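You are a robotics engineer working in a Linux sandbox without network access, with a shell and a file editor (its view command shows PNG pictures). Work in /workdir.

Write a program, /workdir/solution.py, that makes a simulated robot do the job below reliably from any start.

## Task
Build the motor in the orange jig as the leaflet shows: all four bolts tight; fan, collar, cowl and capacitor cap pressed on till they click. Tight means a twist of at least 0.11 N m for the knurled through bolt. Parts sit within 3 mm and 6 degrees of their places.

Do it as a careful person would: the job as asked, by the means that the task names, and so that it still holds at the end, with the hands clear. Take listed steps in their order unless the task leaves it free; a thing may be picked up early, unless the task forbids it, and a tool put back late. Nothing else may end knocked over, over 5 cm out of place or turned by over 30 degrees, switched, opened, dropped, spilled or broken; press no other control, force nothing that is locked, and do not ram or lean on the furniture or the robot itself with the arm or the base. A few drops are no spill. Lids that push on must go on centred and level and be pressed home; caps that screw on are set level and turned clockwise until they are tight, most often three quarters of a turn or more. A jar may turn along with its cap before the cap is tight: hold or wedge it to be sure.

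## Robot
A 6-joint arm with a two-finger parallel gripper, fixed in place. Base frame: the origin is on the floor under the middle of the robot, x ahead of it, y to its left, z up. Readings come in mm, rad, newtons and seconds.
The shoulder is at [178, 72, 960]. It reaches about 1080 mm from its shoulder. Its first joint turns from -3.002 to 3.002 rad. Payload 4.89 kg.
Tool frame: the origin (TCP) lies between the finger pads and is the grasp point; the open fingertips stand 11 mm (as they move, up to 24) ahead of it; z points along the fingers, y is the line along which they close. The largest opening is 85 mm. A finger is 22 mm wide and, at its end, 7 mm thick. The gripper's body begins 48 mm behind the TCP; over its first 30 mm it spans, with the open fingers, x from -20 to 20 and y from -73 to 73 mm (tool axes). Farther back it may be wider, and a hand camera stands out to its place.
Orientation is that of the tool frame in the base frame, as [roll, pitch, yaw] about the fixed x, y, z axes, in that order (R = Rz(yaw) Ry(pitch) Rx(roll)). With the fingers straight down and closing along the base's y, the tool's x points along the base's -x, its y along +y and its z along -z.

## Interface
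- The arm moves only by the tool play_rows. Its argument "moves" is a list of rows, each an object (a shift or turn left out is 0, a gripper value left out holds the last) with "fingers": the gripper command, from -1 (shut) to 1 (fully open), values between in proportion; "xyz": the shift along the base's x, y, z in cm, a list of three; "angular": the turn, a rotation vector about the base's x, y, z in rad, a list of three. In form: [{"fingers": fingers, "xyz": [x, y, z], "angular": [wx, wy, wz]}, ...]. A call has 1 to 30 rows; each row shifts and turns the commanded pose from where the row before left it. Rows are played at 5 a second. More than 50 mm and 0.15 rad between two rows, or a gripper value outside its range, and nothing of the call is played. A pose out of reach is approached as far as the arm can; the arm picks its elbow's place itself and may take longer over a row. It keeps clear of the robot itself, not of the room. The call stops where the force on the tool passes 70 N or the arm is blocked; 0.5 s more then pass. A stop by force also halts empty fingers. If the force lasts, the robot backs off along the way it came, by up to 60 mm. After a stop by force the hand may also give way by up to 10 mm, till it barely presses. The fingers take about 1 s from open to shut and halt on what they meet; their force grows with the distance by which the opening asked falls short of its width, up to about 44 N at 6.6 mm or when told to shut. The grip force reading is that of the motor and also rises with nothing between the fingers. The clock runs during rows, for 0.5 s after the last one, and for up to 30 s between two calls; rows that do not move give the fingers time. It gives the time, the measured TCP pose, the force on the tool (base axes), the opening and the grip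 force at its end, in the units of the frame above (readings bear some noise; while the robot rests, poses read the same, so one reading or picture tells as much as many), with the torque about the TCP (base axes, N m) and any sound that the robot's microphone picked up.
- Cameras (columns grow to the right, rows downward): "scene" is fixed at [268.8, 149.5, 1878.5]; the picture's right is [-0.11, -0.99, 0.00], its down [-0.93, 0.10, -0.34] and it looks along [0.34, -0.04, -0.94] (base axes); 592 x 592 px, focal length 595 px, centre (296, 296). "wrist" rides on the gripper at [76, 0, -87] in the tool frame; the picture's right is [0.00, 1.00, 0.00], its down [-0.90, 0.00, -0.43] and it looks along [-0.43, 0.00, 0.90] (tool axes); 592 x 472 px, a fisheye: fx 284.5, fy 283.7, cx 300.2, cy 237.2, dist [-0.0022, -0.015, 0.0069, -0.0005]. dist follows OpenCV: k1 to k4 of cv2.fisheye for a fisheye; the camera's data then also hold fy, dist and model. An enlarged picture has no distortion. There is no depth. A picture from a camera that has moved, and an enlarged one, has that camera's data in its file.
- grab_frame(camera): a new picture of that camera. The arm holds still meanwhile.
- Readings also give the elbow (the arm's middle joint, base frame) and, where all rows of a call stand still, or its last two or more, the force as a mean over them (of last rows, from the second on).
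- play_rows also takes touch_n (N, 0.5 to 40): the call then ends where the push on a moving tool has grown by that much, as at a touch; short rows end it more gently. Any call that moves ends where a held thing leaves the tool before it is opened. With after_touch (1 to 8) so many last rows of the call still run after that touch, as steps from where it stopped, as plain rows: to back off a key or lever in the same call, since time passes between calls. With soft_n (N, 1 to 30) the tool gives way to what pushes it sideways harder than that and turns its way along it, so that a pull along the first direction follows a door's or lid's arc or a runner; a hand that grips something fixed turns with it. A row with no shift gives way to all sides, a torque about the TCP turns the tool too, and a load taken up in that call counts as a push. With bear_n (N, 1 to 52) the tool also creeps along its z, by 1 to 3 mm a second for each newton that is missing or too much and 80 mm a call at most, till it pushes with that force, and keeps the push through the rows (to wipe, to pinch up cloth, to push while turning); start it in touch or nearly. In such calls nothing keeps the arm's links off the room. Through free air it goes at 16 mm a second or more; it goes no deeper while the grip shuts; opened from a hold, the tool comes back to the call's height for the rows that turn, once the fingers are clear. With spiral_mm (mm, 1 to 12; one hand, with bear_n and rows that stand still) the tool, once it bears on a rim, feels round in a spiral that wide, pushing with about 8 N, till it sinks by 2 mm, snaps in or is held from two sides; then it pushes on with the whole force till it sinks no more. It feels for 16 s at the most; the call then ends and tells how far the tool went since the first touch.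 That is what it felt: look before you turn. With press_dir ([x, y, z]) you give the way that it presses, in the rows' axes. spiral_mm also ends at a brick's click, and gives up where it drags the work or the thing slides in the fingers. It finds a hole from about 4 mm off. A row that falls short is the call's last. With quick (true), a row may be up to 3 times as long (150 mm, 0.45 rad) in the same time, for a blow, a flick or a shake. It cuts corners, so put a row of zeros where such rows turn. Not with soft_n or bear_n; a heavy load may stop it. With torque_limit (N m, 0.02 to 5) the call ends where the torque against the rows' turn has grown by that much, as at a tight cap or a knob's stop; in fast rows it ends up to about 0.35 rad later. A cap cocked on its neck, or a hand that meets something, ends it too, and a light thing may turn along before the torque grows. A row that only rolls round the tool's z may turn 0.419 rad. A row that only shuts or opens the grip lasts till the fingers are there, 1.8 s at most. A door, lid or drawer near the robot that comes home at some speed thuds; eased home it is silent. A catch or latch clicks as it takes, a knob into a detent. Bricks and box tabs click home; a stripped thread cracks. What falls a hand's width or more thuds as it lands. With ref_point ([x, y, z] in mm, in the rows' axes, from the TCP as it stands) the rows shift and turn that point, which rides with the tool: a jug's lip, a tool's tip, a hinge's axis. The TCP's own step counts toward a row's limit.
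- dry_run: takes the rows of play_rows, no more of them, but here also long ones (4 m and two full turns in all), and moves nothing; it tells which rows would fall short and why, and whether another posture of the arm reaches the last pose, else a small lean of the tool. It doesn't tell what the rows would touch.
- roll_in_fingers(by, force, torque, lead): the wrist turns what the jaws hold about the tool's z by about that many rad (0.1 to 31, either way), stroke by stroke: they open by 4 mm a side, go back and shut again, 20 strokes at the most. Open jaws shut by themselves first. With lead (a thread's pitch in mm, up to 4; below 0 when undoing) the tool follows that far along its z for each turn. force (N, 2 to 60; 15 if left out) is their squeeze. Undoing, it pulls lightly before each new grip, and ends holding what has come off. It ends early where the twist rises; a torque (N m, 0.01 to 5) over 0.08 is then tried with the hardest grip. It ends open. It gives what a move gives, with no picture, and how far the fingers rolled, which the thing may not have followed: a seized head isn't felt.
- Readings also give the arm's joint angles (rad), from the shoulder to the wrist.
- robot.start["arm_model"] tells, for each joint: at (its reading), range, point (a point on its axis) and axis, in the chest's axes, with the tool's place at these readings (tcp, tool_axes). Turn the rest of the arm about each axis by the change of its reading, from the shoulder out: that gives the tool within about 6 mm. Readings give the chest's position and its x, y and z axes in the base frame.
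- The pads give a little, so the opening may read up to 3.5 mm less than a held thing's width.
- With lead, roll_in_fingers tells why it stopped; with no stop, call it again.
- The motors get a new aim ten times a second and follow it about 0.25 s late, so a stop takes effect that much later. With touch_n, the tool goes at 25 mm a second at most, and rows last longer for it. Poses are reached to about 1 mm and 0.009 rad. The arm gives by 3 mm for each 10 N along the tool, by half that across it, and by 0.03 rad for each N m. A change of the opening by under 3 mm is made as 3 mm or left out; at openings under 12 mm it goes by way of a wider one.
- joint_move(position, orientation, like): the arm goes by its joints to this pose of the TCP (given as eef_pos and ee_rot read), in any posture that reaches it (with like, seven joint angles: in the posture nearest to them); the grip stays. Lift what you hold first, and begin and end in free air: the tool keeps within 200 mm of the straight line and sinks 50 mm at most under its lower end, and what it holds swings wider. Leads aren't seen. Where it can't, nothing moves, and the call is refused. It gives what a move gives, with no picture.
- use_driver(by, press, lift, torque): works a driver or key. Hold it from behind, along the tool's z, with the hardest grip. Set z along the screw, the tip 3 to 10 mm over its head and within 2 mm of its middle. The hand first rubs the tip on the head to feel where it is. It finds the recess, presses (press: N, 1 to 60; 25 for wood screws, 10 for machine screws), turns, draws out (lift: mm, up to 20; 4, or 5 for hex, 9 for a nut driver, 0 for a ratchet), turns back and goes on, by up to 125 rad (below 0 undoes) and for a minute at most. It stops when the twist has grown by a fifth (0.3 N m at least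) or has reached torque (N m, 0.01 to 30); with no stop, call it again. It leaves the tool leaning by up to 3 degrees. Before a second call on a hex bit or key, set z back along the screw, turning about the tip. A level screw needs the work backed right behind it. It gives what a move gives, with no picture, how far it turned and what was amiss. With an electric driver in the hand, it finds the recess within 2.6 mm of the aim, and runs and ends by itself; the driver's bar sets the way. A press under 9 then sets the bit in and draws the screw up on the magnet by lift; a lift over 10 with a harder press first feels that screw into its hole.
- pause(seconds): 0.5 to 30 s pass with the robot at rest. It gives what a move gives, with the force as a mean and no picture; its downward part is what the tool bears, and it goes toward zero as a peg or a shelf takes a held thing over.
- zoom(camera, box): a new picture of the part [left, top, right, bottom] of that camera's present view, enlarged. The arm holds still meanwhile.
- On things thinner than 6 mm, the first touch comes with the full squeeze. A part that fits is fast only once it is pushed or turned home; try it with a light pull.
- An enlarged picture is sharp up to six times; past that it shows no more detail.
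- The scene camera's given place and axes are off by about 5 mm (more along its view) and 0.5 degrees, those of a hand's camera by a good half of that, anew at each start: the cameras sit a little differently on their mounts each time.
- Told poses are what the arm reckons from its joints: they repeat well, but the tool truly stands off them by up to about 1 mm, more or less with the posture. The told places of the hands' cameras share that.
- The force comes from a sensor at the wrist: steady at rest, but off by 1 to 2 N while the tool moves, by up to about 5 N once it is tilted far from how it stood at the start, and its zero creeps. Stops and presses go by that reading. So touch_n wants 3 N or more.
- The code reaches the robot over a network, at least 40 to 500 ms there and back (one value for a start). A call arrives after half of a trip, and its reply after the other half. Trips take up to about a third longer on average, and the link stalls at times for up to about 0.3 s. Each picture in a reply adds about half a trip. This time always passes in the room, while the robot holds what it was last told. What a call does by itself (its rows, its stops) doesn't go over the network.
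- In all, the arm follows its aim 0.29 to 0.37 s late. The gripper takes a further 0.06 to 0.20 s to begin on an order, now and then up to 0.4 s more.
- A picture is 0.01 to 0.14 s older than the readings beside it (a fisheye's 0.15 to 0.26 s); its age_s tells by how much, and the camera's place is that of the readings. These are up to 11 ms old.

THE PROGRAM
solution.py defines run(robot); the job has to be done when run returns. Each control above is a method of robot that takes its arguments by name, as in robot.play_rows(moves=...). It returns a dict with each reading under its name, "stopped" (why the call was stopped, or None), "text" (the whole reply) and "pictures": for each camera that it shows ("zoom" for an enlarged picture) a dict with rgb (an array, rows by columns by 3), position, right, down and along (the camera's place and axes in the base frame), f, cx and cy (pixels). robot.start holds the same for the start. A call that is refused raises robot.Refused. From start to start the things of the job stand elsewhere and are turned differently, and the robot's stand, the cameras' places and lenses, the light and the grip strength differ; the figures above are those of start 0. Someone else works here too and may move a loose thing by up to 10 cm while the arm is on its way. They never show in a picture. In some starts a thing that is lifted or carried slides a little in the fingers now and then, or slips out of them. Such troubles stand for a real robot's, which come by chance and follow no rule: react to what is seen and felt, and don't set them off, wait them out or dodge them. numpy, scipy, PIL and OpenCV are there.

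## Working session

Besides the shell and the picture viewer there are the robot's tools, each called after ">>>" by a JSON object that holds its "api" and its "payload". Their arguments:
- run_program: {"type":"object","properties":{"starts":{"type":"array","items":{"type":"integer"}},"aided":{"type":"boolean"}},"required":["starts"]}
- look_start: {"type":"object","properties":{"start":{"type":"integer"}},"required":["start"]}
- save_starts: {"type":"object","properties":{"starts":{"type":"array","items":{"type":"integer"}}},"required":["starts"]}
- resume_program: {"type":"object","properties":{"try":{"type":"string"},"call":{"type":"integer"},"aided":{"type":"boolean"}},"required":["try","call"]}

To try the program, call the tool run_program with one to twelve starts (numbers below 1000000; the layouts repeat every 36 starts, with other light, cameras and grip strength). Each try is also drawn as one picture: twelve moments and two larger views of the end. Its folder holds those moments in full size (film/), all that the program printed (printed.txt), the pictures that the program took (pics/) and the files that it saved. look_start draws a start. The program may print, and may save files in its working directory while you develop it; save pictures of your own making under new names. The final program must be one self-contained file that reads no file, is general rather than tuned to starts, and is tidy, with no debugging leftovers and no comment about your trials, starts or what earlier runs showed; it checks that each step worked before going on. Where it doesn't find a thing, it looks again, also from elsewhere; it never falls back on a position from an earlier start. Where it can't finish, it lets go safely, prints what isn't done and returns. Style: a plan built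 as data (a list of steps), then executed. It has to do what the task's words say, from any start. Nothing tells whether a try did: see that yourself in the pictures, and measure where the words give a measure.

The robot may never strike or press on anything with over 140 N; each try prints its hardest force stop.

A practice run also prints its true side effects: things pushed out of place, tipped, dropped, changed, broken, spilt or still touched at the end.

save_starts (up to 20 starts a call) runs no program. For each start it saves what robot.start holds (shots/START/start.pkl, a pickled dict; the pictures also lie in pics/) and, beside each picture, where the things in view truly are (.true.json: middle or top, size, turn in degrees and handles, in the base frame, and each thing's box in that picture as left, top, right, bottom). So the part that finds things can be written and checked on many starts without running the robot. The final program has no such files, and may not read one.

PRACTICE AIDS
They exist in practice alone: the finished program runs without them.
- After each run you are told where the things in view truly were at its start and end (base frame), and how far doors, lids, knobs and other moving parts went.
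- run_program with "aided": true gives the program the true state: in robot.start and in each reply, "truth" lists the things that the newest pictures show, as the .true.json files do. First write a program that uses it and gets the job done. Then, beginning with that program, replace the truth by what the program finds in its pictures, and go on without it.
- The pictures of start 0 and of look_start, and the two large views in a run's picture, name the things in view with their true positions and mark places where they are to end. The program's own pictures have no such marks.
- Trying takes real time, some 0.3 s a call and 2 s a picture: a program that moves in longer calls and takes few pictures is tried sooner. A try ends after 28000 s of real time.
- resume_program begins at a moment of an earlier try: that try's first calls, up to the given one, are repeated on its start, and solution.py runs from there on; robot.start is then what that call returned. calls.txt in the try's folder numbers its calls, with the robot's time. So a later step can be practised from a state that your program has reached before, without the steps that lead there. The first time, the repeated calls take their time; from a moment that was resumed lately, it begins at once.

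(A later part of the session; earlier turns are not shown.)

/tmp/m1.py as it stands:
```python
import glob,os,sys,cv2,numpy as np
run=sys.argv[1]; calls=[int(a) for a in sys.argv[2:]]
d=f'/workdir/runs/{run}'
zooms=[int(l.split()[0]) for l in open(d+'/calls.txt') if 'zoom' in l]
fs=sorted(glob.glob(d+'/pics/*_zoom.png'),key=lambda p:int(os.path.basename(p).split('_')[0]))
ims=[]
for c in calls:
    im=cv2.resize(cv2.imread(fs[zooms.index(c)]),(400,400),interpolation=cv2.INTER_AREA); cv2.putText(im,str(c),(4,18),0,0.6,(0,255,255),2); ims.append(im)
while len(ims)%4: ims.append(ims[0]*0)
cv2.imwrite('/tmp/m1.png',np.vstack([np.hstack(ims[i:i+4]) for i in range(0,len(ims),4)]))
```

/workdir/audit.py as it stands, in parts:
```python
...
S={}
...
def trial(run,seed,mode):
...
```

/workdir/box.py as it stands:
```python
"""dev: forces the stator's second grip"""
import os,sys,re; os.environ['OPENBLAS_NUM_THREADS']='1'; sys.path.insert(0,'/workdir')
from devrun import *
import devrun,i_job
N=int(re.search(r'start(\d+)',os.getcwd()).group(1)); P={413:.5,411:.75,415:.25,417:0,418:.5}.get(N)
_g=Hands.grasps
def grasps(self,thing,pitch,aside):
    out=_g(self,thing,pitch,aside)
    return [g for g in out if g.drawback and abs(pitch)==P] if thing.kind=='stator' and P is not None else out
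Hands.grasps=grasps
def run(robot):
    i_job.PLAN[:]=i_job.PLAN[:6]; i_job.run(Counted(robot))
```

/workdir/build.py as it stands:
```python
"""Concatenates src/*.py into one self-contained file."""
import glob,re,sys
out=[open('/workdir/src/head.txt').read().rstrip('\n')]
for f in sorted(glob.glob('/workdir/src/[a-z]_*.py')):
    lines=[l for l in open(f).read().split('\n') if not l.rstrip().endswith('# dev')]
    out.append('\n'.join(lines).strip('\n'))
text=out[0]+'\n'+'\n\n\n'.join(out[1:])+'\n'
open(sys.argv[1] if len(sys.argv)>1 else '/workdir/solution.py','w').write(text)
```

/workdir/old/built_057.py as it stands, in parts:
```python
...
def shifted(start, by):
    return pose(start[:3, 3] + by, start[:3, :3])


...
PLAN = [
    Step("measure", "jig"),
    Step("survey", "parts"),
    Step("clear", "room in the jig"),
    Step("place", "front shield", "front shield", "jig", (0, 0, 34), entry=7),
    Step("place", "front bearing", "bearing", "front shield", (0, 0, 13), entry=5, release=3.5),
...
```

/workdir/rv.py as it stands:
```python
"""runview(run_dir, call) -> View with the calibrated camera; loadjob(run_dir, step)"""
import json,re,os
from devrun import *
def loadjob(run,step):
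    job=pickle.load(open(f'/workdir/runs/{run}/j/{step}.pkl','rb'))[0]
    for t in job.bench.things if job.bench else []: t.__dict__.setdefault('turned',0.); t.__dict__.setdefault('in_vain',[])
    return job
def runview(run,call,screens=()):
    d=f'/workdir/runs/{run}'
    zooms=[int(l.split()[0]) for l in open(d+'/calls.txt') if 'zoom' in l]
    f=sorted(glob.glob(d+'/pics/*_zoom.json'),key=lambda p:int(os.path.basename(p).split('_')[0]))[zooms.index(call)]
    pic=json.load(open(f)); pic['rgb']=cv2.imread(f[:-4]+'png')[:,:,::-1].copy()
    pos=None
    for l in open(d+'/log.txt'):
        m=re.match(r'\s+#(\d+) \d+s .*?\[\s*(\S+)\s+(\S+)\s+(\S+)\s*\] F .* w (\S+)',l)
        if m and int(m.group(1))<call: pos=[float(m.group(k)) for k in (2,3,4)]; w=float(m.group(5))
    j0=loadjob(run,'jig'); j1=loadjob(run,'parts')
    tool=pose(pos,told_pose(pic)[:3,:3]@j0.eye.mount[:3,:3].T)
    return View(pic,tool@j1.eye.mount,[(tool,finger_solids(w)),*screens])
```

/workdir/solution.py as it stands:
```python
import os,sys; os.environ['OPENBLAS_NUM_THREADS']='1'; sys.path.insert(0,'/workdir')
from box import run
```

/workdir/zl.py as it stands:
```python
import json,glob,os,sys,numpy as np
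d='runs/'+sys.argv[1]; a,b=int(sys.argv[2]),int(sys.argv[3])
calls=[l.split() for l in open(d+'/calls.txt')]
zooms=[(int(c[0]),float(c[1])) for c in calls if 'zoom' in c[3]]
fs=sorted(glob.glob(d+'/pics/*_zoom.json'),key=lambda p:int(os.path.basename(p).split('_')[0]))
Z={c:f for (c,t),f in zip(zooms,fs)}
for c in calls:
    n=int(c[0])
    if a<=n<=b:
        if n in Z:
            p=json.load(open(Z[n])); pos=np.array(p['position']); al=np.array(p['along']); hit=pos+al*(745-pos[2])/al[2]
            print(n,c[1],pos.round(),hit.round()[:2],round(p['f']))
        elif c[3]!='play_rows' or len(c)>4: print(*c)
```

```bash
cd /workdir; cp old/built_057.py solution.py; for s in 412 411 415 417; do echo "--- $s"; sed -n '/^== stator/,$p' runs/058_start$s/log.txt | grep -E "grasp|aside|hold stator|lowered|locate|!!" | cut -c1-125; done; echo '--- 413'; sed -n '/^== stator/,$p' runs/058_start413/log.txt | grep -E "grasp|aside|hold stator|lowered|locate|!!|touch" | cut -c1-140 | head -44
```

```text
--- 412
   grasp stator 0 0 84
   #103 locate stator: moved [ 0.32  0.06 -0.15] [0. 0. 0.] share 0.95 at [508.6 748.3   0.3] 
   #105 locate stator: moved [-0.01 -0.15 -0.04] [-0. -0.  0.] share 0.94 at [508.6 748.2   0.2] 
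   #112 hold stator: moved [ 0.16 -0.26  0.05] [ 0.1  0.  -0.2] share 1.00 at [509.1 748.2  14.2] 
   #114 hold stator: moved [ 0.03  0.03 -0.01] [ 0. -0.  0.] share 0.99 at [601.3 559.9  63.7] 
   lowered 0.38 [-0.15 -0.08] [ 0.5  0.1 -8.9]
   #119 locate stator: moved [0.08 0.19 0.29] [ 0.  -0.   0.2] share 0.92 at [601.5 559.9  42.3] 
!! The motor is built.
--- 411
   grasp stator 0.75 0 84
   #111 locate stator: moved [-0.01  0.19  0.37] [ 0.  -0.1  0.1] share 0.92 at [440.4 820.5   0. ] 
   #113 locate stator: moved [ 0.17 -0.39 -0.24] [ 0. -0. -0.] share 0.91 at [440.6 820.1  -0.2] 
   #120 hold stator: moved [-0.03  0.12  0.17] [-0.  -0.   0.1] share 0.83 at [439.6 820.   13.3] 
   #122 hold stator: moved [-0.12  0.08 -0.03] [ 0.   0.1 -0. ] share 0.79 at [565.7 595.1  64.2] 
   lowered 0.03 [ 0.04 -0.13] [ 0.8  0.7 -4.1]
   #128 locate stator: moved [-0.08 -0.34 -0.01] [-0.   0.   0.1] share 0.95 at [565.6 594.   42. ] 
!! The motor is built.
--- 415
   grasp stator -0.25 0 84
   #114 locate stator: moved [0.02 0.19 0.  ] [0.  0.  0.1] share 0.98 at [ 787.6 -103.7   -0. ] 
   #116 locate stator: moved [-0.11 -0.02 -0.16] [-0.  0.  0.] share 0.99 at [ 787.5 -103.7   -0.2] 
   #120 hold stator: moved [-0.13  0.19  0.04] [0.1 0.1 0.1] share 0.95 at [ 788.  -104.1   13.7] 
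   #122 hold stator: moved [ 0.03 -0.04  0.03] [-0.1  0.  -0. ] share 0.93 at [ 671.3 -179.1   63.4] 
   lowered -0.42 [-1.01 -0.46] [-0.2 -0.5 -8.6]
   #130 locate stator: moved [-0.82 -0.12 -0.18] [-0.   0.   0.1] share 0.98 at [ 670.  -179.9   41.8] 
!! The motor is built.
--- 417
   grasp stator 0 0 84
   #100 locate stator: moved [ 0.56 -0.06  0.06] [ 0.  -0.   0.1] share 0.97 at [ 735.4 -263.9    0.1] 
   #102 locate stator: moved [-0.16 -0.24 -0.29] [0. 0. 0.] share 0.97 at [ 735.3 -264.2   -0.2] 
   #107 hold stator: moved [-0.06  0.41 -0.07] [ 0.1 -0.1  0.2] share 0.91 at [ 735.7 -264.4   13.6] 
   #109 hold stator: moved [0.01 0.05 0.02] [ 0. -0.  0.] share 0.93 at [ 559.1 -318.5   63.9] 
   lowered 0.06 [ 0.35 -0.35] [-0.8  0.1 -7.5]
   #114 locate stator: moved [ 0.14 -0.44 -0.1 ] [ 0.   0.  -0.4] share 0.96 at [ 558.9 -319.1   41.9] 
!! The motor is built.
--- 413
   aside stator 0.5 84
   #153 locate stator: moved [ 0.12  0.04 -0.04] [-0.  -0.  -0.1] share 0.72 at [555.1 684.9  -0.4] 
   #155 locate stator: moved [ 0.04 -0.24 -0.1 ] [ 0.  -0.   0.1] share 0.80 at [555.2 684.7  -0.5] 
      #159 318s play_ {'touch_n': 7} [555.7 685.2 809.5] F [-1.0, -0.2, -0.2] w 85.1  
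   #162 hold stator: moved [-0.01  0.15 -0.05] [ 0.2 -0.  -0. ] share 0.73 at [555.8 684.7  13.3] 
   #164 hold stator: moved [-0.05  0.04  0.03] [0.1 0.1 0.2] share 0.75 at [409.7 537.1  14.4] 
      #167 332s play_ {'touch_n': 8} [409.4 537.4 809.5] F [-1.7, -1.5, -6.0] w 84.0  
   lowered -0.39 [-0.24 -0.33] [-1.7 -1.5 -6. ]
   #170 locate stator: moved [-0.17 -1.25 -0.19] [-0.   0.  -0.1] share 0.80 at [409.7 536.3  -0.2] 
!! stator: there is no room to take the stator
   aside stator -0.5 84
   #183 locate stator: moved [-0.21  0.09 -0.04] [ 0. -0.  0.] share 0.76 at [409.6 536.5  -0.4] 
   #185 locate stator: moved [ 2.31 -1.19  0.41] [ 0.  -0.  -0.2] share 0.06 at [411.9 535.3   0. ] 
!! stator: the stator is not where it was
   aside stator 0.5 84
   #197 locate stator: moved [ 0.04 -0.45  0.04] [-0.  -0.  -0.1] share 0.78 at [448.9 571.8  -0.1] 
   #199 locate stator: moved [ 0.06  0.34 -0.17] [-0.   0.1  0.1] share 0.85 at [448.9 572.1  -0.3] 
      #203 472s play_ {'touch_n': 7} [449.1 572.4 809.6] F [-0.7, -0.1, -0.2] w 85.1  
   #206 hold stator: moved [ 0.25 -0.22 -0.12] [-0.1 -0.   0.2] share 0.80 at [449.6 572.3  13.3] 
   #208 hold stator: moved [0.1  0.08 0.  ] [ 0.  -0.   0.1] share 0.79 at [410.  537.9  14.9] 
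      #211 486s play_ {'touch_n': 8} [410.1 537.  809.6] F [-1.3, 0.9, -8.8] w 84.0 {'stopped in row 3': "the force on the tool changed by a
   lowered -0.42 [ 0.34 -0.56] [-1.3  0.9 -8.8]
   #214 locate stator: moved [ 0.5  -0.95 -0.18] [-0.  -0.  -0.1] share 0.77 at [410.4 536.6  -0.2] 
!! stator: there is no room to take the stator
   aside stator 0.5 84
   #226 locate stator: moved [-0.05  0.05  0.07] [ 0.  -0.  -0.1] share 0.79 at [410.5 537.1  -0.3] 
   #228 locate stator: moved [ 0.1  -0.19 -0.11] [0.  0.  0.1] share 0.85 at [410.6 536.9  -0.4] 
      #231 533s play_ {'touch_n': 7} [410.9 537.6 809.6] F [-1.5, -0.2, 0.3] w 85.1  
   #234 hold stator: moved [ 0.3  -0.07  0.05] [-0.  -0.   0.2] share 0.83 at [411.1 537.5  12.8] 
   #236 hold stator: moved [-0.01  0.08 -0.02] [0.  0.  0.1] share 0.82 at [409.3 537.4  14.7] 
      #238 543s play_ {'touch_n': 8} [410.3 538.  809.7] F [-1.7, 0.4, -3.6] w 84.0  
   lowered -0.24 [0.38 0.31] [-1.7  0.4 -3.6]
   #241 locate stator: moved [ 0.   -0.77 -0.06] [ 0.  -0.  -0.2] share 0.76 at [409.9 536.8  -0.1] 
!! stator: there is no room to take the stator
   aside stator 0.5 84
   #254 locate stator: moved [-0.12  0.16  0.06] [ 0.  -0.  -0.1] share 0.78 at [409.7 537.   -0.3] 
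   #256 locate stator: moved [ 0.17 -0.32 -0.17] [0. 0. 0.] share 0.80 at [409.9 536.7  -0.4] 
      #260 620s play_ {'touch_n': 7} [410.7 537.7 809.6] F [-0.8, -0.6, 0.0] w 85.1  
   #263 hold stator: moved [ 0.03 -0.01 -0.08] [ 0.1  0.1 -0.1] share 0.80 at [409.8 536.8  13.6] 
   #265 hold stator: moved [ 0.02  0.08 -0.05] [0. 0. 0.] share 0.82 at [410.1 537.8  13.8] 
      #267 629s play_ {'touch_n': 8} [410.  538.  809.8] F [-2.6, 0.2, -3.1] w 84.0  
   lowered -0.24 [-0.32 -0.24] [-2.6  0.2 -3.1]
   #270 locate stator: moved [-0.84 -1.08 -0.36] [-0.  -0.  -0.2] share 0.76 at [409.1 536.4  -0.4] 
!! stator: there is no room to take the stator
```

```bash
cd /workdir; cat > /tmp/q5.py <<'E'
import os,sys; sys.path.insert(0,'/workdir'); os.chdir('/workdir')
import audit
from audit import *
i_job.PLAN[:]=i_job.PLAN[:6]
for run,d in (('044_start268',(76,28)),('044_start268',(60,80)),('044_start268',(20,98)),('042_start195',(70,70)),('042_start195',(20,97))):
    def disturb(job,thing,rng,topple):
        if thing.kind=='stator': thing.at=shifted(thing.at,[*d,0]); S['r']=np.linalg.norm((thing.middle-job.arm.shoulder)[:2])
    audit.disturb=disturb
    job=trial(run,0,'move'); print(run,d,'r %.0f'%S['r'],'fitted',not job.parts['stator'].loose,S['out'],S['notes'],'last grasp',job.hands.grasp.pitch,job.hands.grasp.drawback)
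E
python3 /tmp/q5.py; python3 build.py && cp solution.py old/built_059.py && rm -rf old/src_059 && cp -r src old/src_059; diff old/built_057.py solution.py; awk 'length>120' solution.py | wc -l; md5sum solution.py
```

```text
044_start268 (76, 28) r 936 fitted True [] [] last grasp 0.25 9
044_start268 (60, 80) r 971 fitted True [] ['drawn out'] last grasp 0.5 9
044_start268 (20, 98) r 967 fitted True [] [] last grasp 0.5 9
042_start195 (70, 70) r 997 fitted True [] [] last grasp 0.5 0.0
042_start195 (20, 97) r 1000 fitted True [] [] last grasp 0.5 0.0
841a842,843
> # The stator's other two faces are free only above its terminal box.
> OVER_THE_BOX = (84, 55)
1268,1269c1270,1273
<         azimuths = TURNS[::12] if thing.kind == "stator" else TURNS
<         return [Grasp(azimuth, pitch, width, height, aside=aside) for azimuth in azimuths]
---
>         if thing.kind == "stator":
>             return ([Grasp(azimuth, pitch, width, height, aside=aside) for azimuth in TURNS[::12]]
>                     + [Grasp(azimuth, pitch, *OVER_THE_BOX, aside=aside, drawback=9) for azimuth in TURNS[6::12]])
>         return [Grasp(azimuth, pitch, width, height, aside=aside) for azimuth in TURNS]
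0
3f165ae23e7bafdf4caea1da4bc1bf5f  solution.py
```

>>> {"api": "run_program", "payload": {"starts": [420,421,422,423,424,425,426,427,428,429,430,431], "aided": false}}

```text
start 420: the program ran to its end; ended at 1177 s after 449 calls; force stops 0; side effects: none; picture: runs/059_start420/film.png
truly, at the start (base frame, mm): front end shield middle [292.0, 498.0, 749.0], turned 134.0 degrees; ball bearing middle [454.0, 660.0, 744.0], turned -1.0 degrees; teal motor stator middle [344.0, 630.0, 777.0], turned -53.0 degrees; motor rotor middle [507.0, 535.0, 766.0], turned 144.0 degrees; brass spacer sleeve middle [675.0, 352.0, 749.0], turned -142.0 degrees; ball bearing middle [678.0, 541.0, 744.0], turned -39.0 degrees; red fibre washer middle [558.0, 243.0, 755.0], turned -47.0 degrees; rear end shield middle [141.0, 722.0, 750.0], turned -177.0 degrees; white run capacitor middle [559.0, 388.0, 767.0], turned -130.0 degrees; knurled through bolt middle [711.0, 434.0, 790.0], turned -45.0 degrees; knurled through bolt middle [734.0, 412.0, 790.0], turned -45.0 degrees; knurled through bolt middle [757.0, 389.0, 790.0], turned -45.0 degrees; knurled through bolt middle [779.0, 366.0, 790.0], turned -45.0 degrees; white cooling fan middle [741.0, 235.0, 751.0], turned 78.0 degrees; black fan collar middle [507.0, 352.0, 744.0], turned 114.0 degrees; teal fan cowl middle [235.0, 871.0, 769.0], turned 134.0 degrees
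truly, at the end (base frame, mm): front end shield middle [495.0, 523.0, 783.0], turned 135.0 degrees; teal motor stator middle [502.0, 515.0, 819.0], turned -45.0 degrees; rear end shield middle [494.0, 523.0, 860.0], turned 135.0 degrees; white run capacitor middle [539.0, 478.0, 818.0], turned -25.0 degrees; knurled through bolt middle [541.0, 523.0, 824.0], turned -12.0 degrees; knurled through bolt middle [495.0, 570.0, 824.0], turned -6.0 degrees; knurled through bolt middle [448.0, 523.0, 824.0], turned 0.0 degrees; knurled through bolt middle [494.0, 477.0, 824.0], turned -48.0 degrees; white cooling fan middle [495.0, 524.0, 884.0], turned 108.0 degrees; teal fan cowl middle [494.0, 523.0, 882.0], turned 135.0 degrees; black capacitor cap middle [539.0, 478.0, 846.0], turned -145.0 degrees; washer rest middle [558.0, 243.0, 747.0], turned -47.0 degrees; motor leaflet middle [644.0, 803.0, 873.0], turned -48.0 degrees
rear shield: a part slipped out of the fingers
capacitor cap: a part slipped out of the fingers
The motor is built.

start 421: the program ran to its end; ended at 1190 s after 451 calls; force stops 0; side effects: none; picture: runs/059_start421/film.png
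truly, at the start (base frame, mm): front end shield middle [213.0, 684.0, 749.0], turned 53.0 degrees; ball bearing middle [577.0, 317.0, 744.0], turned -140.0 degrees; teal motor stator middle [392.0, 713.0, 777.0], turned 6.0 degrees; motor rotor middle [841.0, 281.0, 760.0], turned -126.0 degrees; brass spacer sleeve middle [649.0, 417.0, 749.0], turned -94.0 degrees; ball bearing middle [811.0, 442.0, 744.0], turned -128.0 degrees; red fibre washer middle [507.0, 296.0, 755.0], turned -36.0 degrees; rear end shield middle [337.0, 508.0, 750.0], turned -50.0 degrees; white run capacitor middle [883.0, 536.0, 767.0], turned 77.0 degrees; knurled through bolt middle [676.0, 470.0, 790.0], turned -45.0 degrees; knurled through bolt middle [698.0, 447.0, 790.0], turned -45.0 degrees; knurled through bolt middle [721.0, 425.0, 790.0], turned -45.0 degrees; knurled through bolt middle [744.0, 402.0, 790.0], turned -45.0 degrees; white cooling fan middle [545.0, 491.0, 751.0], turned -104.0 degrees; black fan collar middle [449.0, 455.0, 744.0], turned -67.0 degrees; teal fan cowl middle [119.0, 788.0, 769.0], turned -148.0 degrees
truly, at the end (base frame, mm): front end shield middle [459.0, 559.0, 783.0], turned 45.0 degrees; teal motor stator middle [468.0, 551.0, 819.0], turned -45.0 degrees; rear end shield middle [460.0, 559.0, 860.0], turned -45.0 degrees; white run capacitor middle [505.0, 515.0, 818.0], turned -180.0 degrees; knurled through bolt middle [506.0, 559.0, 824.0], turned -4.0 degrees; knurled through bolt middle [459.0, 606.0, 824.0], turned -4.0 degrees; knurled through bolt middle [413.0, 559.0, 824.0], turned 2.0 degrees; knurled through bolt middle [459.0, 512.0, 824.0], turned -37.0 degrees; white cooling fan middle [460.0, 559.0, 884.0], turned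 -180.0 degrees; teal fan cowl middle [460.0, 559.0, 882.0], turned 135.0 degrees; black capacitor cap middle [505.0, 515.0, 846.0], turned 173.0 degrees; washer rest middle [507.0, 296.0, 747.0], turned -36.0 degrees; motor leaflet middle [613.0, 839.0, 873.0], turned -38.0 degrees
cowl: the cowl is not where it was
The motor is built.

start 422: the program ran to its end; ended at 1160 s after 431 calls; force stops 0; side effects: none; picture: runs/059_start422/film.png
truly, at the start (base frame, mm): front end shield middle [510.0, 759.0, 749.0], turned -133.0 degrees; ball bearing middle [575.0, 411.0, 744.0], turned 58.0 degrees; teal motor stator middle [362.0, 565.0, 777.0], turned 76.0 degrees; motor rotor middle [650.0, 672.0, 760.0], turned -121.0 degrees; brass spacer sleeve middle [741.0, 224.0, 749.0], turned -99.0 degrees; ball bearing middle [830.0, 332.0, 744.0], turned -34.0 degrees; red fibre washer middle [720.0, 303.0, 755.0], turned -52.0 degrees; rear end shield middle [112.0, 830.0, 750.0], turned 167.0 degrees; white run capacitor middle [616.0, 360.0, 767.0], turned 180.0 degrees; knurled through bolt middle [711.0, 505.0, 790.0], turned -45.0 degrees; knurled through bolt middle [734.0, 482.0, 790.0], turned -45.0 degrees; knurled through bolt middle [757.0, 460.0, 790.0], turned -45.0 degrees; knurled through bolt middle [779.0, 437.0, 790.0], turned -45.0 degrees; white cooling fan middle [465.0, 471.0, 751.0], turned 53.0 degrees; black fan collar middle [572.0, 533.0, 744.0], turned 66.0 degrees; teal fan cowl middle [281.0, 778.0, 769.0], turned 4.0 degrees
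truly, at the end (base frame, mm): front end shield middle [495.0, 595.0, 783.0], turned -135.0 degrees; teal motor stator middle [503.0, 587.0, 819.0], turned -45.0 degrees; rear end shield middle [495.0, 595.0, 860.0], turned 135.0 degrees; white run capacitor middle [539.0, 550.0, 818.0], turned -61.0 degrees; knurled through bolt middle [542.0, 594.0, 824.0], turned -4.0 degrees; knurled through bolt middle [495.0, 641.0, 824.0], turned -6.0 degrees; knurled through bolt middle [448.0, 595.0, 824.0], turned 5.0 degrees; knurled through bolt middle [495.0, 548.0, 824.0], turned -39.0 degrees; white cooling fan middle [495.0, 595.0, 884.0], turned 68.0 degrees; teal fan cowl middle [495.0, 595.0, 882.0], turned -45.0 degrees; black capacitor cap middle [539.0, 550.0, 846.0], turned 108.0 degrees; motor leaflet middle [732.0, 815.0, 873.0], turned -48.0 degrees; washer rest middle [720.0, 303.0, 747.0], turned -52.0 degrees
front bearing: a part slipped out of the fingers
The motor is built.

start 423: the program ran to its end; ended at 1429 s after 565 calls; force stops 0; side effects: none; picture: runs/059_start423/film.png
truly, at the start (base frame, mm): front end shield middle [281.0, 542.0, 749.0], turned 70.0 degrees; ball bearing middle [418.0, 512.0, 744.0], turned 19.0 degrees; teal motor stator middle [498.0, 618.0, 777.0], turned -28.0 degrees; motor rotor middle [925.0, 401.0, 760.0], turned 62.0 degrees; brass spacer sleeve middle [881.0, 353.0, 749.0], turned -131.0 degrees; ball bearing middle [434.0, 343.0, 744.0], turned 18.0 degrees; red fibre washer middle [638.0, 175.0, 755.0], turned -71.0 degrees; rear end shield middle [220.0, 679.0, 750.0], turned 140.0 degrees; white run capacitor middle [733.0, 245.0, 767.0], turned 178.0 degrees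; knurled through bolt middle [747.0, 399.0, 790.0], turned -45.0 degrees; knurled through bolt middle [769.0, 376.0, 790.0], turned -45.0 degrees; knurled through bolt middle [792.0, 354.0, 790.0], turned -45.0 degrees; knurled through bolt middle [814.0, 331.0, 790.0], turned -45.0 degrees; white cooling fan middle [589.0, 375.0, 751.0], turned -63.0 degrees; black fan collar middle [543.0, 277.0, 744.0], turned -29.0 degrees; teal fan cowl middle [334.0, 775.0, 769.0], turned 92.0 degrees
truly, at the end (base frame, mm): front end shield middle [530.0, 488.0, 783.0], turned 45.0 degrees; teal motor stator middle [538.0, 481.0, 819.0], turned -45.0 degrees; rear end shield middle [530.0, 489.0, 860.0], turned 135.0 degrees; white run capacitor middle [575.0, 444.0, 818.0], turned -63.0 degrees; knurled through bolt middle [577.0, 488.0, 824.0], turned -17.0 degrees; knurled through bolt middle [530.0, 535.0, 824.0], turned -7.0 degrees; knurled through bolt middle [483.0, 488.0, 824.0], turned 20.0 degrees; knurled through bolt middle [530.0, 441.0, 824.0], turned -40.0 degrees; white cooling fan middle [530.0, 488.0, 884.0], turned -80.0 degrees; teal fan cowl middle [530.0, 489.0, 882.0], turned 46.0 degrees; black capacitor cap middle [575.0, 444.0, 846.0], turned 111.0 degrees; motor leaflet middle [692.0, 727.0, 873.0], turned -35.0 degrees; washer rest middle [638.0, 175.0, 747.0], turned -71.0 degrees
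sleeve: a part slipped out of the fingers
collar: a part slipped out of the fingers
collar: the fingers met something beside the collar
cowl: the cowl does not click
cowl: the cowl does not click
The motor is built.

start 424: the program ran to its end; ended at 1305 s after 455 calls; force stops 0; side effects: none; picture: runs/059_start424/film.png
truly, at the start (base frame, mm): front end shield middle [366.0, 593.0, 749.0], turned -92.0 degrees; ball bearing middle [752.0, 368.0, 744.0], turned -47.0 degrees; teal motor stator middle [426.0, 793.0, 777.0], turned -111.0 degrees; motor rotor middle [961.0, 489.0, 760.0], turned 150.0 degrees; brass spacer sleeve middle [530.0, 512.0, 749.0], turned 174.0 degrees; ball bearing middle [657.0, 681.0, 744.0], turned 123.0 degrees; red fibre washer middle [593.0, 377.0, 755.0], turned -18.0 degrees; rear end shield middle [183.0, 809.0, 750.0], turned 127.0 degrees; white run capacitor middle [698.0, 455.0, 767.0], turned -15.0 degrees; knurled through bolt middle [747.0, 541.0, 790.0], turned -45.0 degrees; knurled through bolt middle [769.0, 518.0, 790.0], turned -45.0 degrees; knurled through bolt middle [792.0, 495.0, 790.0], turned -45.0 degrees; knurled through bolt middle [814.0, 473.0, 790.0], turned -45.0 degrees; white cooling fan middle [614.0, 531.0, 751.0], turned 73.0 degrees; black fan collar middle [517.0, 421.0, 744.0], turned 127.0 degrees; teal fan cowl middle [345.0, 976.0, 769.0], turned -35.0 degrees
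truly, at the end (base frame, mm): front end shield middle [530.0, 630.0, 783.0], turned -135.0 degrees; teal motor stator middle [538.0, 621.0, 819.0], turned -45.0 degrees; rear end shield middle [530.0, 629.0, 860.0], turned 135.0 degrees; white run capacitor middle [575.0, 585.0, 818.0], turned 90.0 degrees; knurled through bolt middle [577.0, 630.0, 824.0], turned -7.0 degrees; knurled through bolt middle [530.0, 676.0, 824.0], turned -5.0 degrees; knurled through bolt middle [483.0, 629.0, 824.0], turned 6.0 degrees; knurled through bolt middle [530.0, 583.0, 824.0], turned -43.0 degrees; white cooling fan middle [530.0, 630.0, 884.0], turned 44.0 degrees; teal fan cowl middle [530.0, 629.0, 882.0], turned -45.0 degrees; black capacitor cap middle [575.0, 585.0, 846.0], turned -127.0 degrees; washer rest middle [593.0, 377.0, 747.0], turned -18.0 degrees; motor leaflet middle [739.0, 857.0, 873.0], turned -49.0 degrees
sleeve: the sleeve is not where it was
The motor is built.

start 425: the program ran to its end; ended at 1283 s after 429 calls; force stops 0; side effects: none; picture: runs/059_start425/film.png
truly, at the start (base frame, mm): front end shield middle [423.0, 487.0, 749.0], turned 43.0 degrees; ball bearing middle [670.0, 686.0, 744.0], turned 41.0 degrees; teal motor stator middle [324.0, 611.0, 777.0], turned 148.0 degrees; motor rotor middle [576.0, 658.0, 760.0], turned 51.0 degrees; brass spacer sleeve middle [720.0, 428.0, 749.0], turned -84.0 degrees; ball bearing middle [852.0, 234.0, 744.0], turned -158.0 degrees; red fibre washer middle [705.0, 310.0, 755.0], turned -32.0 degrees; rear end shield middle [243.0, 831.0, 750.0], turned -93.0 degrees; white run capacitor middle [488.0, 426.0, 767.0], turned 70.0 degrees; knurled through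 bolt middle [711.0, 505.0, 790.0], turned -45.0 degrees; knurled through bolt middle [734.0, 483.0, 790.0], turned -45.0 degrees; knurled through bolt middle [756.0, 460.0, 790.0], turned -45.0 degrees; knurled through bolt middle [779.0, 437.0, 790.0], turned -45.0 degrees; white cooling fan middle [565.0, 517.0, 751.0], turned -155.0 degrees; black fan collar middle [590.0, 686.0, 744.0], turned 23.0 degrees; teal fan cowl middle [441.0, 831.0, 769.0], turned -39.0 degrees
truly, at the end (base frame, mm): front end shield middle [494.0, 594.0, 783.0], turned 45.0 degrees; teal motor stator middle [502.0, 586.0, 819.0], turned -45.0 degrees; rear end shield middle [494.0, 594.0, 860.0], turned -135.0 degrees; white run capacitor middle [539.0, 550.0, 818.0], turned 177.0 degrees; knurled through bolt middle [541.0, 594.0, 824.0], turned 10.0 degrees; knurled through bolt middle [494.0, 641.0, 824.0], turned 15.0 degrees; knurled through bolt middle [448.0, 594.0, 824.0], turned -29.0 degrees; knurled through bolt middle [494.0, 548.0, 824.0], turned -45.0 degrees; white cooling fan middle [494.0, 595.0, 884.0], turned 130.0 degrees; teal fan cowl middle [494.0, 594.0, 882.0], turned -45.0 degrees; black capacitor cap middle [539.0, 550.0, 846.0], turned -138.0 degrees; motor leaflet middle [711.0, 855.0, 873.0], turned -44.0 degrees; washer rest middle [705.0, 310.0, 747.0], turned -32.0 degrees
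The motor is built.

start 426: the program ran to its end; ended at 1383 s after 448 calls; force stops 0; side effects: none; picture: runs/059_start426/film.png
truly, at the start (base frame, mm): front end shield middle [411.0, 510.0, 749.0], turned -138.0 degrees; ball bearing middle [516.0, 348.0, 744.0], turned 155.0 degrees; teal motor stator middle [450.0, 682.0, 777.0], turned 72.0 degrees; motor rotor middle [897.0, 277.0, 760.0], turned 163.0 degrees; brass spacer sleeve middle [617.0, 297.0, 749.0], turned -127.0 degrees; ball bearing middle [620.0, 420.0, 744.0], turned 157.0 degrees; red fibre washer middle [706.0, 298.0, 755.0], turned -45.0 degrees; rear end shield middle [296.0, 614.0, 750.0], turned 105.0 degrees; white run capacitor middle [705.0, 379.0, 767.0], turned 62.0 degrees; knurled through bolt middle [782.0, 434.0, 790.0], turned -45.0 degrees; knurled through bolt middle [805.0, 412.0, 790.0], turned -45.0 degrees; knurled through bolt middle [827.0, 389.0, 790.0], turned -45.0 degrees; knurled through bolt middle [850.0, 366.0, 790.0], turned -45.0 degrees; white cooling fan middle [596.0, 641.0, 751.0], turned 158.0 degrees; black fan collar middle [889.0, 513.0, 744.0], turned -174.0 degrees; teal fan cowl middle [440.0, 883.0, 769.0], turned -117.0 degrees
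truly, at the end (base frame, mm): front end shield middle [566.0, 523.0, 783.0], turned -135.0 degrees; teal motor stator middle [574.0, 515.0, 819.0], turned -46.0 degrees; rear end shield middle [566.0, 523.0, 860.0], turned 44.0 degrees; white run capacitor middle [610.0, 478.0, 818.0], turned -177.0 degrees; knurled through bolt middle [612.0, 523.0, 824.0], turned -18.0 degrees; knurled through bolt middle [566.0, 570.0, 824.0], turned -13.0 degrees; knurled through bolt middle [519.0, 524.0, 824.0], turned 8.0 degrees; knurled through bolt middle [565.0, 477.0, 824.0], turned -50.0 degrees; white cooling fan middle [566.0, 524.0, 884.0], turned 142.0 degrees; teal fan cowl middle [566.0, 523.0, 882.0], turned -136.0 degrees; black capacitor cap middle [610.0, 478.0, 846.0], turned -136.0 degrees; washer rest middle [706.0, 298.0, 747.0], turned -45.0 degrees; motor leaflet middle [735.0, 733.0, 873.0], turned -46.0 degrees
rotor upright in the rack: a part slipped out of the fingers
fan: the fan is not where it was
The motor is built.

start 427: the program ran to its end; ended at 1172 s after 448 calls; force stops 0; side effects: none; picture: runs/059_start427/film.png
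truly, at the start (base frame, mm): front end shield middle [212.0, 746.0, 749.0], turned 50.0 degrees; ball bearing middle [461.0, 617.0, 744.0], turned 112.0 degrees; teal motor stator middle [449.0, 760.0, 777.0], turned -128.0 degrees; motor rotor middle [629.0, 678.0, 760.0], turned -123.0 degrees; brass spacer sleeve middle [403.0, 433.0, 749.0], turned -173.0 degrees; ball bearing middle [637.0, 519.0, 744.0], turned 122.0 degrees; red fibre washer middle [759.0, 296.0, 755.0], turned -21.0 degrees; rear end shield middle [366.0, 551.0, 750.0], turned -40.0 degrees; white run capacitor middle [547.0, 457.0, 767.0], turned -82.0 degrees; knurled through bolt middle [747.0, 470.0, 790.0], turned -45.0 degrees; knurled through bolt middle [769.0, 447.0, 790.0], turned -45.0 degrees; knurled through bolt middle [792.0, 424.0, 790.0], turned -45.0 degrees; knurled through bolt middle [815.0, 402.0, 790.0], turned -45.0 degrees; white cooling fan middle [743.0, 137.0, 751.0], turned -120.0 degrees; black fan collar middle [594.0, 601.0, 744.0], turned -105.0 degrees; teal fan cowl middle [414.0, 911.0, 769.0], turned 102.0 degrees
truly, at the end (base frame, mm): front end shield middle [530.0, 559.0, 783.0], turned 44.0 degrees; teal motor stator middle [538.0, 551.0, 819.0], turned -46.0 degrees; rear end shield middle [531.0, 559.0, 860.0], turned -46.0 degrees; white run capacitor middle [575.0, 514.0, 818.0], turned 8.0 degrees; knurled through bolt middle [577.0, 558.0, 824.0], turned 11.0 degrees; knurled through bolt middle [531.0, 605.0, 824.0], turned -6.0 degrees; knurled through bolt middle [484.0, 559.0, 824.0], turned -3.0 degrees; knurled through bolt middle [530.0, 512.0, 824.0], turned -42.0 degrees; white cooling fan middle [531.0, 559.0, 884.0],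 turned -75.0 degrees; teal fan cowl middle [531.0, 559.0, 882.0], turned 45.0 degrees; black capacitor cap middle [575.0, 514.0, 846.0], turned -100.0 degrees; motor leaflet middle [777.0, 793.0, 873.0], turned -43.0 degrees; washer rest middle [759.0, 296.0, 747.0], turned -21.0 degrees
sleeve: the sleeve is not where it was
The motor is built.

start 428: the program ran to its end; ended at 1300 s after 464 calls; force stops 0; side effects: none; picture: runs/059_start428/film.png
truly, at the start (base frame, mm): front end shield middle [277.0, 464.0, 749.0], turned 62.0 degrees; ball bearing middle [442.0, 430.0, 744.0], turned -32.0 degrees; teal motor stator middle [363.0, 642.0, 777.0], turned 46.0 degrees; motor rotor middle [795.0, 238.0, 760.0], turned -128.0 degrees; brass spacer sleeve middle [360.0, 394.0, 749.0], turned 7.0 degrees; ball bearing middle [660.0, 204.0, 744.0], turned -132.0 degrees; red fibre washer middle [512.0, 204.0, 755.0], turned -11.0 degrees; rear end shield middle [194.0, 575.0, 750.0], turned 147.0 degrees; white run capacitor middle [839.0, 349.0, 767.0], turned -169.0 degrees; knurled through bolt middle [641.0, 434.0, 790.0], turned -45.0 degrees; knurled through bolt middle [663.0, 412.0, 790.0], turned -45.0 degrees; knurled through bolt middle [686.0, 389.0, 790.0], turned -45.0 degrees; knurled through bolt middle [709.0, 366.0, 790.0], turned -45.0 degrees; white cooling fan middle [481.0, 336.0, 751.0], turned 45.0 degrees; black fan collar middle [745.0, 132.0, 744.0], turned -99.0 degrees; teal fan cowl middle [242.0, 842.0, 769.0], turned 99.0 degrees
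truly, at the end (base frame, mm): front end shield middle [424.0, 523.0, 783.0], turned 45.0 degrees; teal motor stator middle [432.0, 516.0, 819.0], turned -45.0 degrees; rear end shield middle [424.0, 524.0, 860.0], turned 135.0 degrees; white run capacitor middle [469.0, 479.0, 818.0], turned -47.0 degrees; knurled through bolt middle [471.0, 523.0, 824.0], turned 10.0 degrees; knurled through bolt middle [424.0, 570.0, 824.0], turned -2.0 degrees; knurled through bolt middle [377.0, 524.0, 824.0], turned 28.0 degrees; knurled through bolt middle [424.0, 477.0, 824.0], turned -33.0 degrees; white cooling fan middle [424.0, 524.0, 884.0], turned 60.0 degrees; teal fan cowl middle [424.0, 524.0, 882.0], turned 45.0 degrees; black capacitor cap middle [469.0, 479.0, 846.0], turned 173.0 degrees; motor leaflet middle [693.0, 620.0, 873.0], turned -46.0 degrees; washer rest middle [512.0, 204.0, 747.0], turned -11.0 degrees
sleeve: the sleeve is not where it was
The motor is built.

start 429: the program ran to its end; ended at 1360 s after 463 calls; force stops 0; side effects: none; picture: runs/059_start429/film.png
truly, at the start (base frame, mm): front end shield middle [431.0, 582.0, 749.0], turned 178.0 degrees; ball bearing middle [622.0, 348.0, 744.0], turned 36.0 degrees; teal motor stator middle [521.0, 704.0, 777.0], turned -8.0 degrees; motor rotor middle [501.0, 429.0, 760.0], turned -82.0 degrees; brass spacer sleeve middle [956.0, 419.0, 749.0], turned -25.0 degrees; ball bearing middle [838.0, 341.0, 744.0], turned 44.0 degrees; red fibre washer middle [733.0, 328.0, 755.0], turned -61.0 degrees; rear end shield middle [279.0, 750.0, 750.0], turned -176.0 degrees; white run capacitor middle [803.0, 217.0, 767.0], turned -88.0 degrees; knurled through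 bolt middle [817.0, 470.0, 790.0], turned -45.0 degrees; knurled through bolt middle [840.0, 447.0, 790.0], turned -45.0 degrees; knurled through bolt middle [863.0, 424.0, 790.0], turned -45.0 degrees; knurled through bolt middle [885.0, 402.0, 790.0], turned -45.0 degrees; white cooling fan middle [690.0, 420.0, 751.0], turned -137.0 degrees; black fan collar middle [548.0, 359.0, 744.0], turned 165.0 degrees; teal fan cowl middle [409.0, 900.0, 769.0], turned 113.0 degrees
truly, at the end (base frame, mm): front end shield middle [601.0, 559.0, 783.0], turned 135.0 degrees; teal motor stator middle [609.0, 551.0, 819.0], turned -44.0 degrees; rear end shield middle [601.0, 559.0, 860.0], turned 136.0 degrees; white run capacitor middle [647.0, 514.0, 818.0], turned 46.0 degrees; knurled through bolt middle [648.0, 559.0, 824.0], turned -16.0 degrees; knurled through bolt middle [601.0, 605.0, 824.0], turned 7.0 degrees; knurled through bolt middle [554.0, 558.0, 824.0], turned 10.0 degrees; knurled through bolt middle [601.0, 512.0, 824.0], turned -48.0 degrees; white cooling fan middle [601.0, 559.0, 884.0], turned -137.0 degrees; teal fan cowl middle [601.0, 559.0, 882.0], turned 45.0 degrees; black capacitor cap middle [647.0, 514.0, 846.0], turned -133.0 degrees; washer rest middle [733.0, 328.0, 747.0], turned -61.0 degrees; motor leaflet middle [818.0, 780.0, 873.0], turned -46.0 degrees
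rear shield: the rear shield is not where it was
The motor is built.

start 430: the program ran to its end; ended at 1438 s after 527 calls; force stops 0; side effects: none; picture: runs/059_start430/film.png
truly, at the start (base frame, mm): front end shield middle [425.0, 423.0, 749.0], turned 170.0 degrees; ball bearing middle [860.0, 229.0, 744.0], turned 12.0 degrees; teal motor stator middle [445.0, 633.0, 777.0], turned -152.0 degrees; motor rotor middle [640.0, 632.0, 760.0], turned -120.0 degrees; brass spacer sleeve middle [713.0, 288.0, 749.0], turned 1.0 degrees; ball bearing middle [635.0, 427.0, 744.0], turned -17.0 degrees; red fibre washer middle [763.0, 201.0, 755.0], turned -53.0 degrees; rear end shield middle [177.0, 693.0, 750.0], turned 57.0 degrees; white run capacitor middle [569.0, 404.0, 767.0], turned 137.0 degrees; knurled through bolt middle [747.0, 399.0, 790.0], turned -45.0 degrees; knurled through bolt middle [769.0, 376.0, 790.0], turned -45.0 degrees; knurled through bolt middle [792.0, 354.0, 790.0], turned -45.0 degrees; knurled through bolt middle [815.0, 331.0, 790.0], turned -45.0 degrees; white cooling fan middle [555.0, 305.0, 751.0], turned -82.0 degrees; black fan collar middle [755.0, 444.0, 744.0], turned -169.0 degrees; teal fan cowl middle [374.0, 864.0, 769.0], turned 112.0 degrees
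truly, at the end (base frame, mm): front end shield middle [530.0, 488.0, 783.0], turned 135.0 degrees; teal motor stator middle [538.0, 480.0, 819.0], turned -46.0 degrees; rear end shield middle [530.0, 489.0, 860.0], turned 44.0 degrees; white run capacitor middle [575.0, 444.0, 818.0], turned -165.0 degrees; knurled through bolt middle [577.0, 488.0, 824.0], turned -14.0 degrees; knurled through bolt middle [530.0, 535.0, 824.0], turned -9.0 degrees; knurled through bolt middle [484.0, 488.0, 824.0], turned 6.0 degrees; knurled through bolt middle [530.0, 442.0, 824.0], turned -49.0 degrees; white cooling fan middle [530.0, 488.0, 884.0], turned -68.0 degrees; teal fan cowl middle [530.0, 489.0, 882.0], turned 45.0 degrees; black capacitor cap middle [575.0, 444.0, 846.0], turned -162.0 degrees; motor leaflet middle [779.0, 665.0, 873.0], turned -43.0 degrees; washer rest middle [763.0, 201.0, 747.0], turned -53.0 degrees
rotor upright in the rack: a part slipped out of the fingers
rotor upright in the rack: the rotor does not go in
The motor is built.

start 431: the program ran to its end; ended at 1331 s after 466 calls; force stops 0; side effects: none; picture: runs/059_start431/film.png
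truly, at the start (base frame, mm): front end shield middle [346.0, 576.0, 749.0], turned -106.0 degrees; ball bearing middle [724.0, 555.0, 744.0], turned -51.0 degrees; teal motor stator middle [475.0, 682.0, 777.0], turned -123.0 degrees; motor rotor middle [956.0, 400.0, 760.0], turned 2.0 degrees; brass spacer sleeve middle [613.0, 335.0, 749.0], turned -171.0 degrees; ball bearing middle [674.0, 379.0, 744.0], turned -103.0 degrees; red fibre washer middle [685.0, 298.0, 755.0], turned -46.0 degrees; rear end shield middle [254.0, 729.0, 750.0], turned -117.0 degrees; white run capacitor middle [923.0, 255.0, 767.0], turned 34.0 degrees; knurled through bolt middle [782.0, 434.0, 790.0], turned -45.0 degrees; knurled through bolt middle [805.0, 412.0, 790.0], turned -45.0 degrees; knurled through bolt middle [827.0, 389.0, 790.0], turned -45.0 degrees; knurled through bolt middle [850.0, 366.0, 790.0], turned -45.0 degrees; white cooling fan middle [781.0, 271.0, 751.0], turned 105.0 degrees; black fan collar middle [519.0, 316.0, 744.0], turned -133.0 degrees; teal fan cowl middle [480.0, 875.0, 769.0], turned 17.0 degrees
truly, at the end (base frame, mm): front end shield middle [566.0, 523.0, 783.0], turned -135.0 degrees; teal motor stator middle [574.0, 515.0, 819.0], turned -45.0 degrees; rear end shield middle [566.0, 524.0, 860.0], turned -136.0 degrees; white run capacitor middle [611.0, 479.0, 818.0], turned 155.0 degrees; knurled through bolt middle [613.0, 523.0, 824.0], turned -13.0 degrees; knurled through bolt middle [566.0, 570.0, 824.0], turned -11.0 degrees; knurled through bolt middle [519.0, 524.0, 824.0], turned 2.0 degrees; knurled through bolt middle [566.0, 477.0, 824.0], turned -46.0 degrees; white cooling fan middle [567.0, 524.0, 884.0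], turned 120.0 degrees; teal fan cowl middle [566.0, 524.0, 882.0], turned -45.0 degrees; black capacitor cap middle [611.0, 479.0, 846.0], turned 23.0 degrees; washer rest middle [685.0, 298.0, 747.0], turned -46.0 degrees; motor leaflet middle [777.0, 707.0, 873.0], turned -48.0 degrees
rear shield: the rear shield is not where it was
The motor is built.
```

```bash
cd /workdir; md5sum solution.py old/built_059.py; ls runs/059_start423; python3 zl.py 059_start423 405 565 | cut -c1-100 | head -90
```

```text
3f165ae23e7bafdf4caea1da4bc1bf5f  solution.py
3f165ae23e7bafdf4caea1da4bc1bf5f  old/built_059.py
calls.txt
film
film.png
pics
printed.txt
solution.py
407 1151.9 [ 450.  338. 1094.] [574. 447.] 287
408 1154.5 [ 450.  338. 1094.] [575. 447.] 1941
410 1159.5 [405. 329. 893.] [512. 390.] 2066
412 1161.5 [416. 334. 849.] [491. 377.] 2056
417 1168.2 [419. 337. 847.] [493. 380.] 1817
419 1172.6 [ 445.  441. 1014.] [643. 551.] 1796
424 1179.8 [ 436.  438. 1030.] [643. 551.] 2069
433 1197.5 [298. 708. 961.] [347. 799.] 736
435 1199.5 [298. 708. 916.] [337. 780.] 645
439 1205.1 [299. 708. 904.] [334. 776.] 494
441 1211.3 [ 456.  471. 1070.] [606. 507.] 497
449 1225.9 [ 455.  471. 1058.] [602. 508.] 766
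465 1252.6 [ 463.  453. 1079.] [603. 529.] 740
467 1254.6 [ 463.  453. 1034.] [583. 519.] 644
471 1260.8 [ 464.  453. 1074.] [599. 528.] 494
473 1263.4 [ 464.  452. 1070.] [598. 526.] 491
478 1273.5 [ 464.  452. 1058.] [594. 523.] 763
491 1295.6 [ 464.  453. 1078.] [605. 527.] 730
493 1297.6 [ 464.  451. 1034.] [583. 518.] 643
498 1305.2 [ 465.  452. 1074.] [600. 528.] 496
500 1308.6 [ 464.  453. 1071.] [598. 526.] 496
508 1323.1 [ 464.  452. 1059.] [596. 525.] 766
517 1341.1 [622. 216. 939.] [778. 259.] 1336
519 1343.2 [632. 218. 895.] [753. 250.] 1287
523 1348.7 [638. 221. 883.] [749. 250.] 984
525 1355.5 [642. 373. 960.] [518. 501.] 984
529 1360.9 [643. 374. 942.] [529. 492.] 984
536 1372.2 [652. 364. 968.] [522. 497.] 1452
538 1379.0 [720. 144. 898.] [847. 143.] 1832
540 1380.9 [731. 143. 855.] [822. 143.] 1864
544 1386.2 [736. 143. 850.] [823. 143.] 1434
546 1393.5 [644. 374. 956.] [521. 500.] 1434
554 1405.0 [651. 365. 979.] [515. 505.] 2069
```

```bash
cd /workdir; python3 /tmp/m1.py 059_start423 419 424 441 449 465 467 471 478 493 500 508 529 2>&1 | tail -2; sed -n '424,432p;449,464p;478,490p;508,516p' runs/059_start423/calls.txt | tr '\n' ';'
```

```text
424 1179.8 s zoom;425 1182.8 s play_rows;426 1185.1 s play_rows;427 1186.7 s play_rows;428 1188.4 s play_rows;429 1190.1 s play_rows;430 1191.3 s play_rows;431 1192.8 s play_rows;432 1197.3 s play_rows;449 1225.9 s zoom;450 1229.2 s play_rows;451 1230.8 s play_rows;452 1232.3 s play_rows;453 1233.7 s play_rows;454 1235.8 s play_rows;455 1237.5 s play_rows;456 1239.2 s play_rows;457 1240.8 s play_rows;458 1242.5 s play_rows;459 1244.2 s play_rows;460 1245.8 s play_rows;461 1247.1 s play_rows;462 1248.5 s play_rows;463 1250.1 s play_rows;464 1252.3 s play_rows;478 1273.5 s zoom;479 1276.7 s play_rows;480 1278.7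 s play_rows;481 1280.4 s play_rows;482 1282.1 s play_rows;483 1283.7 s play_rows;484 1285.4 s play_rows;485 1287.0 s play_rows;486 1288.8 s play_rows;487 1290.0 s play_rows;488 1291.5 s play_rows;489 1293.0 s play_rows;490 1295.3 s play_rows;508 1323.1 s zoom;509 1326.1 s play_rows;510 1328.3 s play_rows;511 1330.0 s play_rows;512 1331.6 s play_rows;513 1333.3 s play_rows;514 1334.6 s play_rows;515 1336.0 s play_rows;516 1340.8 s play_rows;
```

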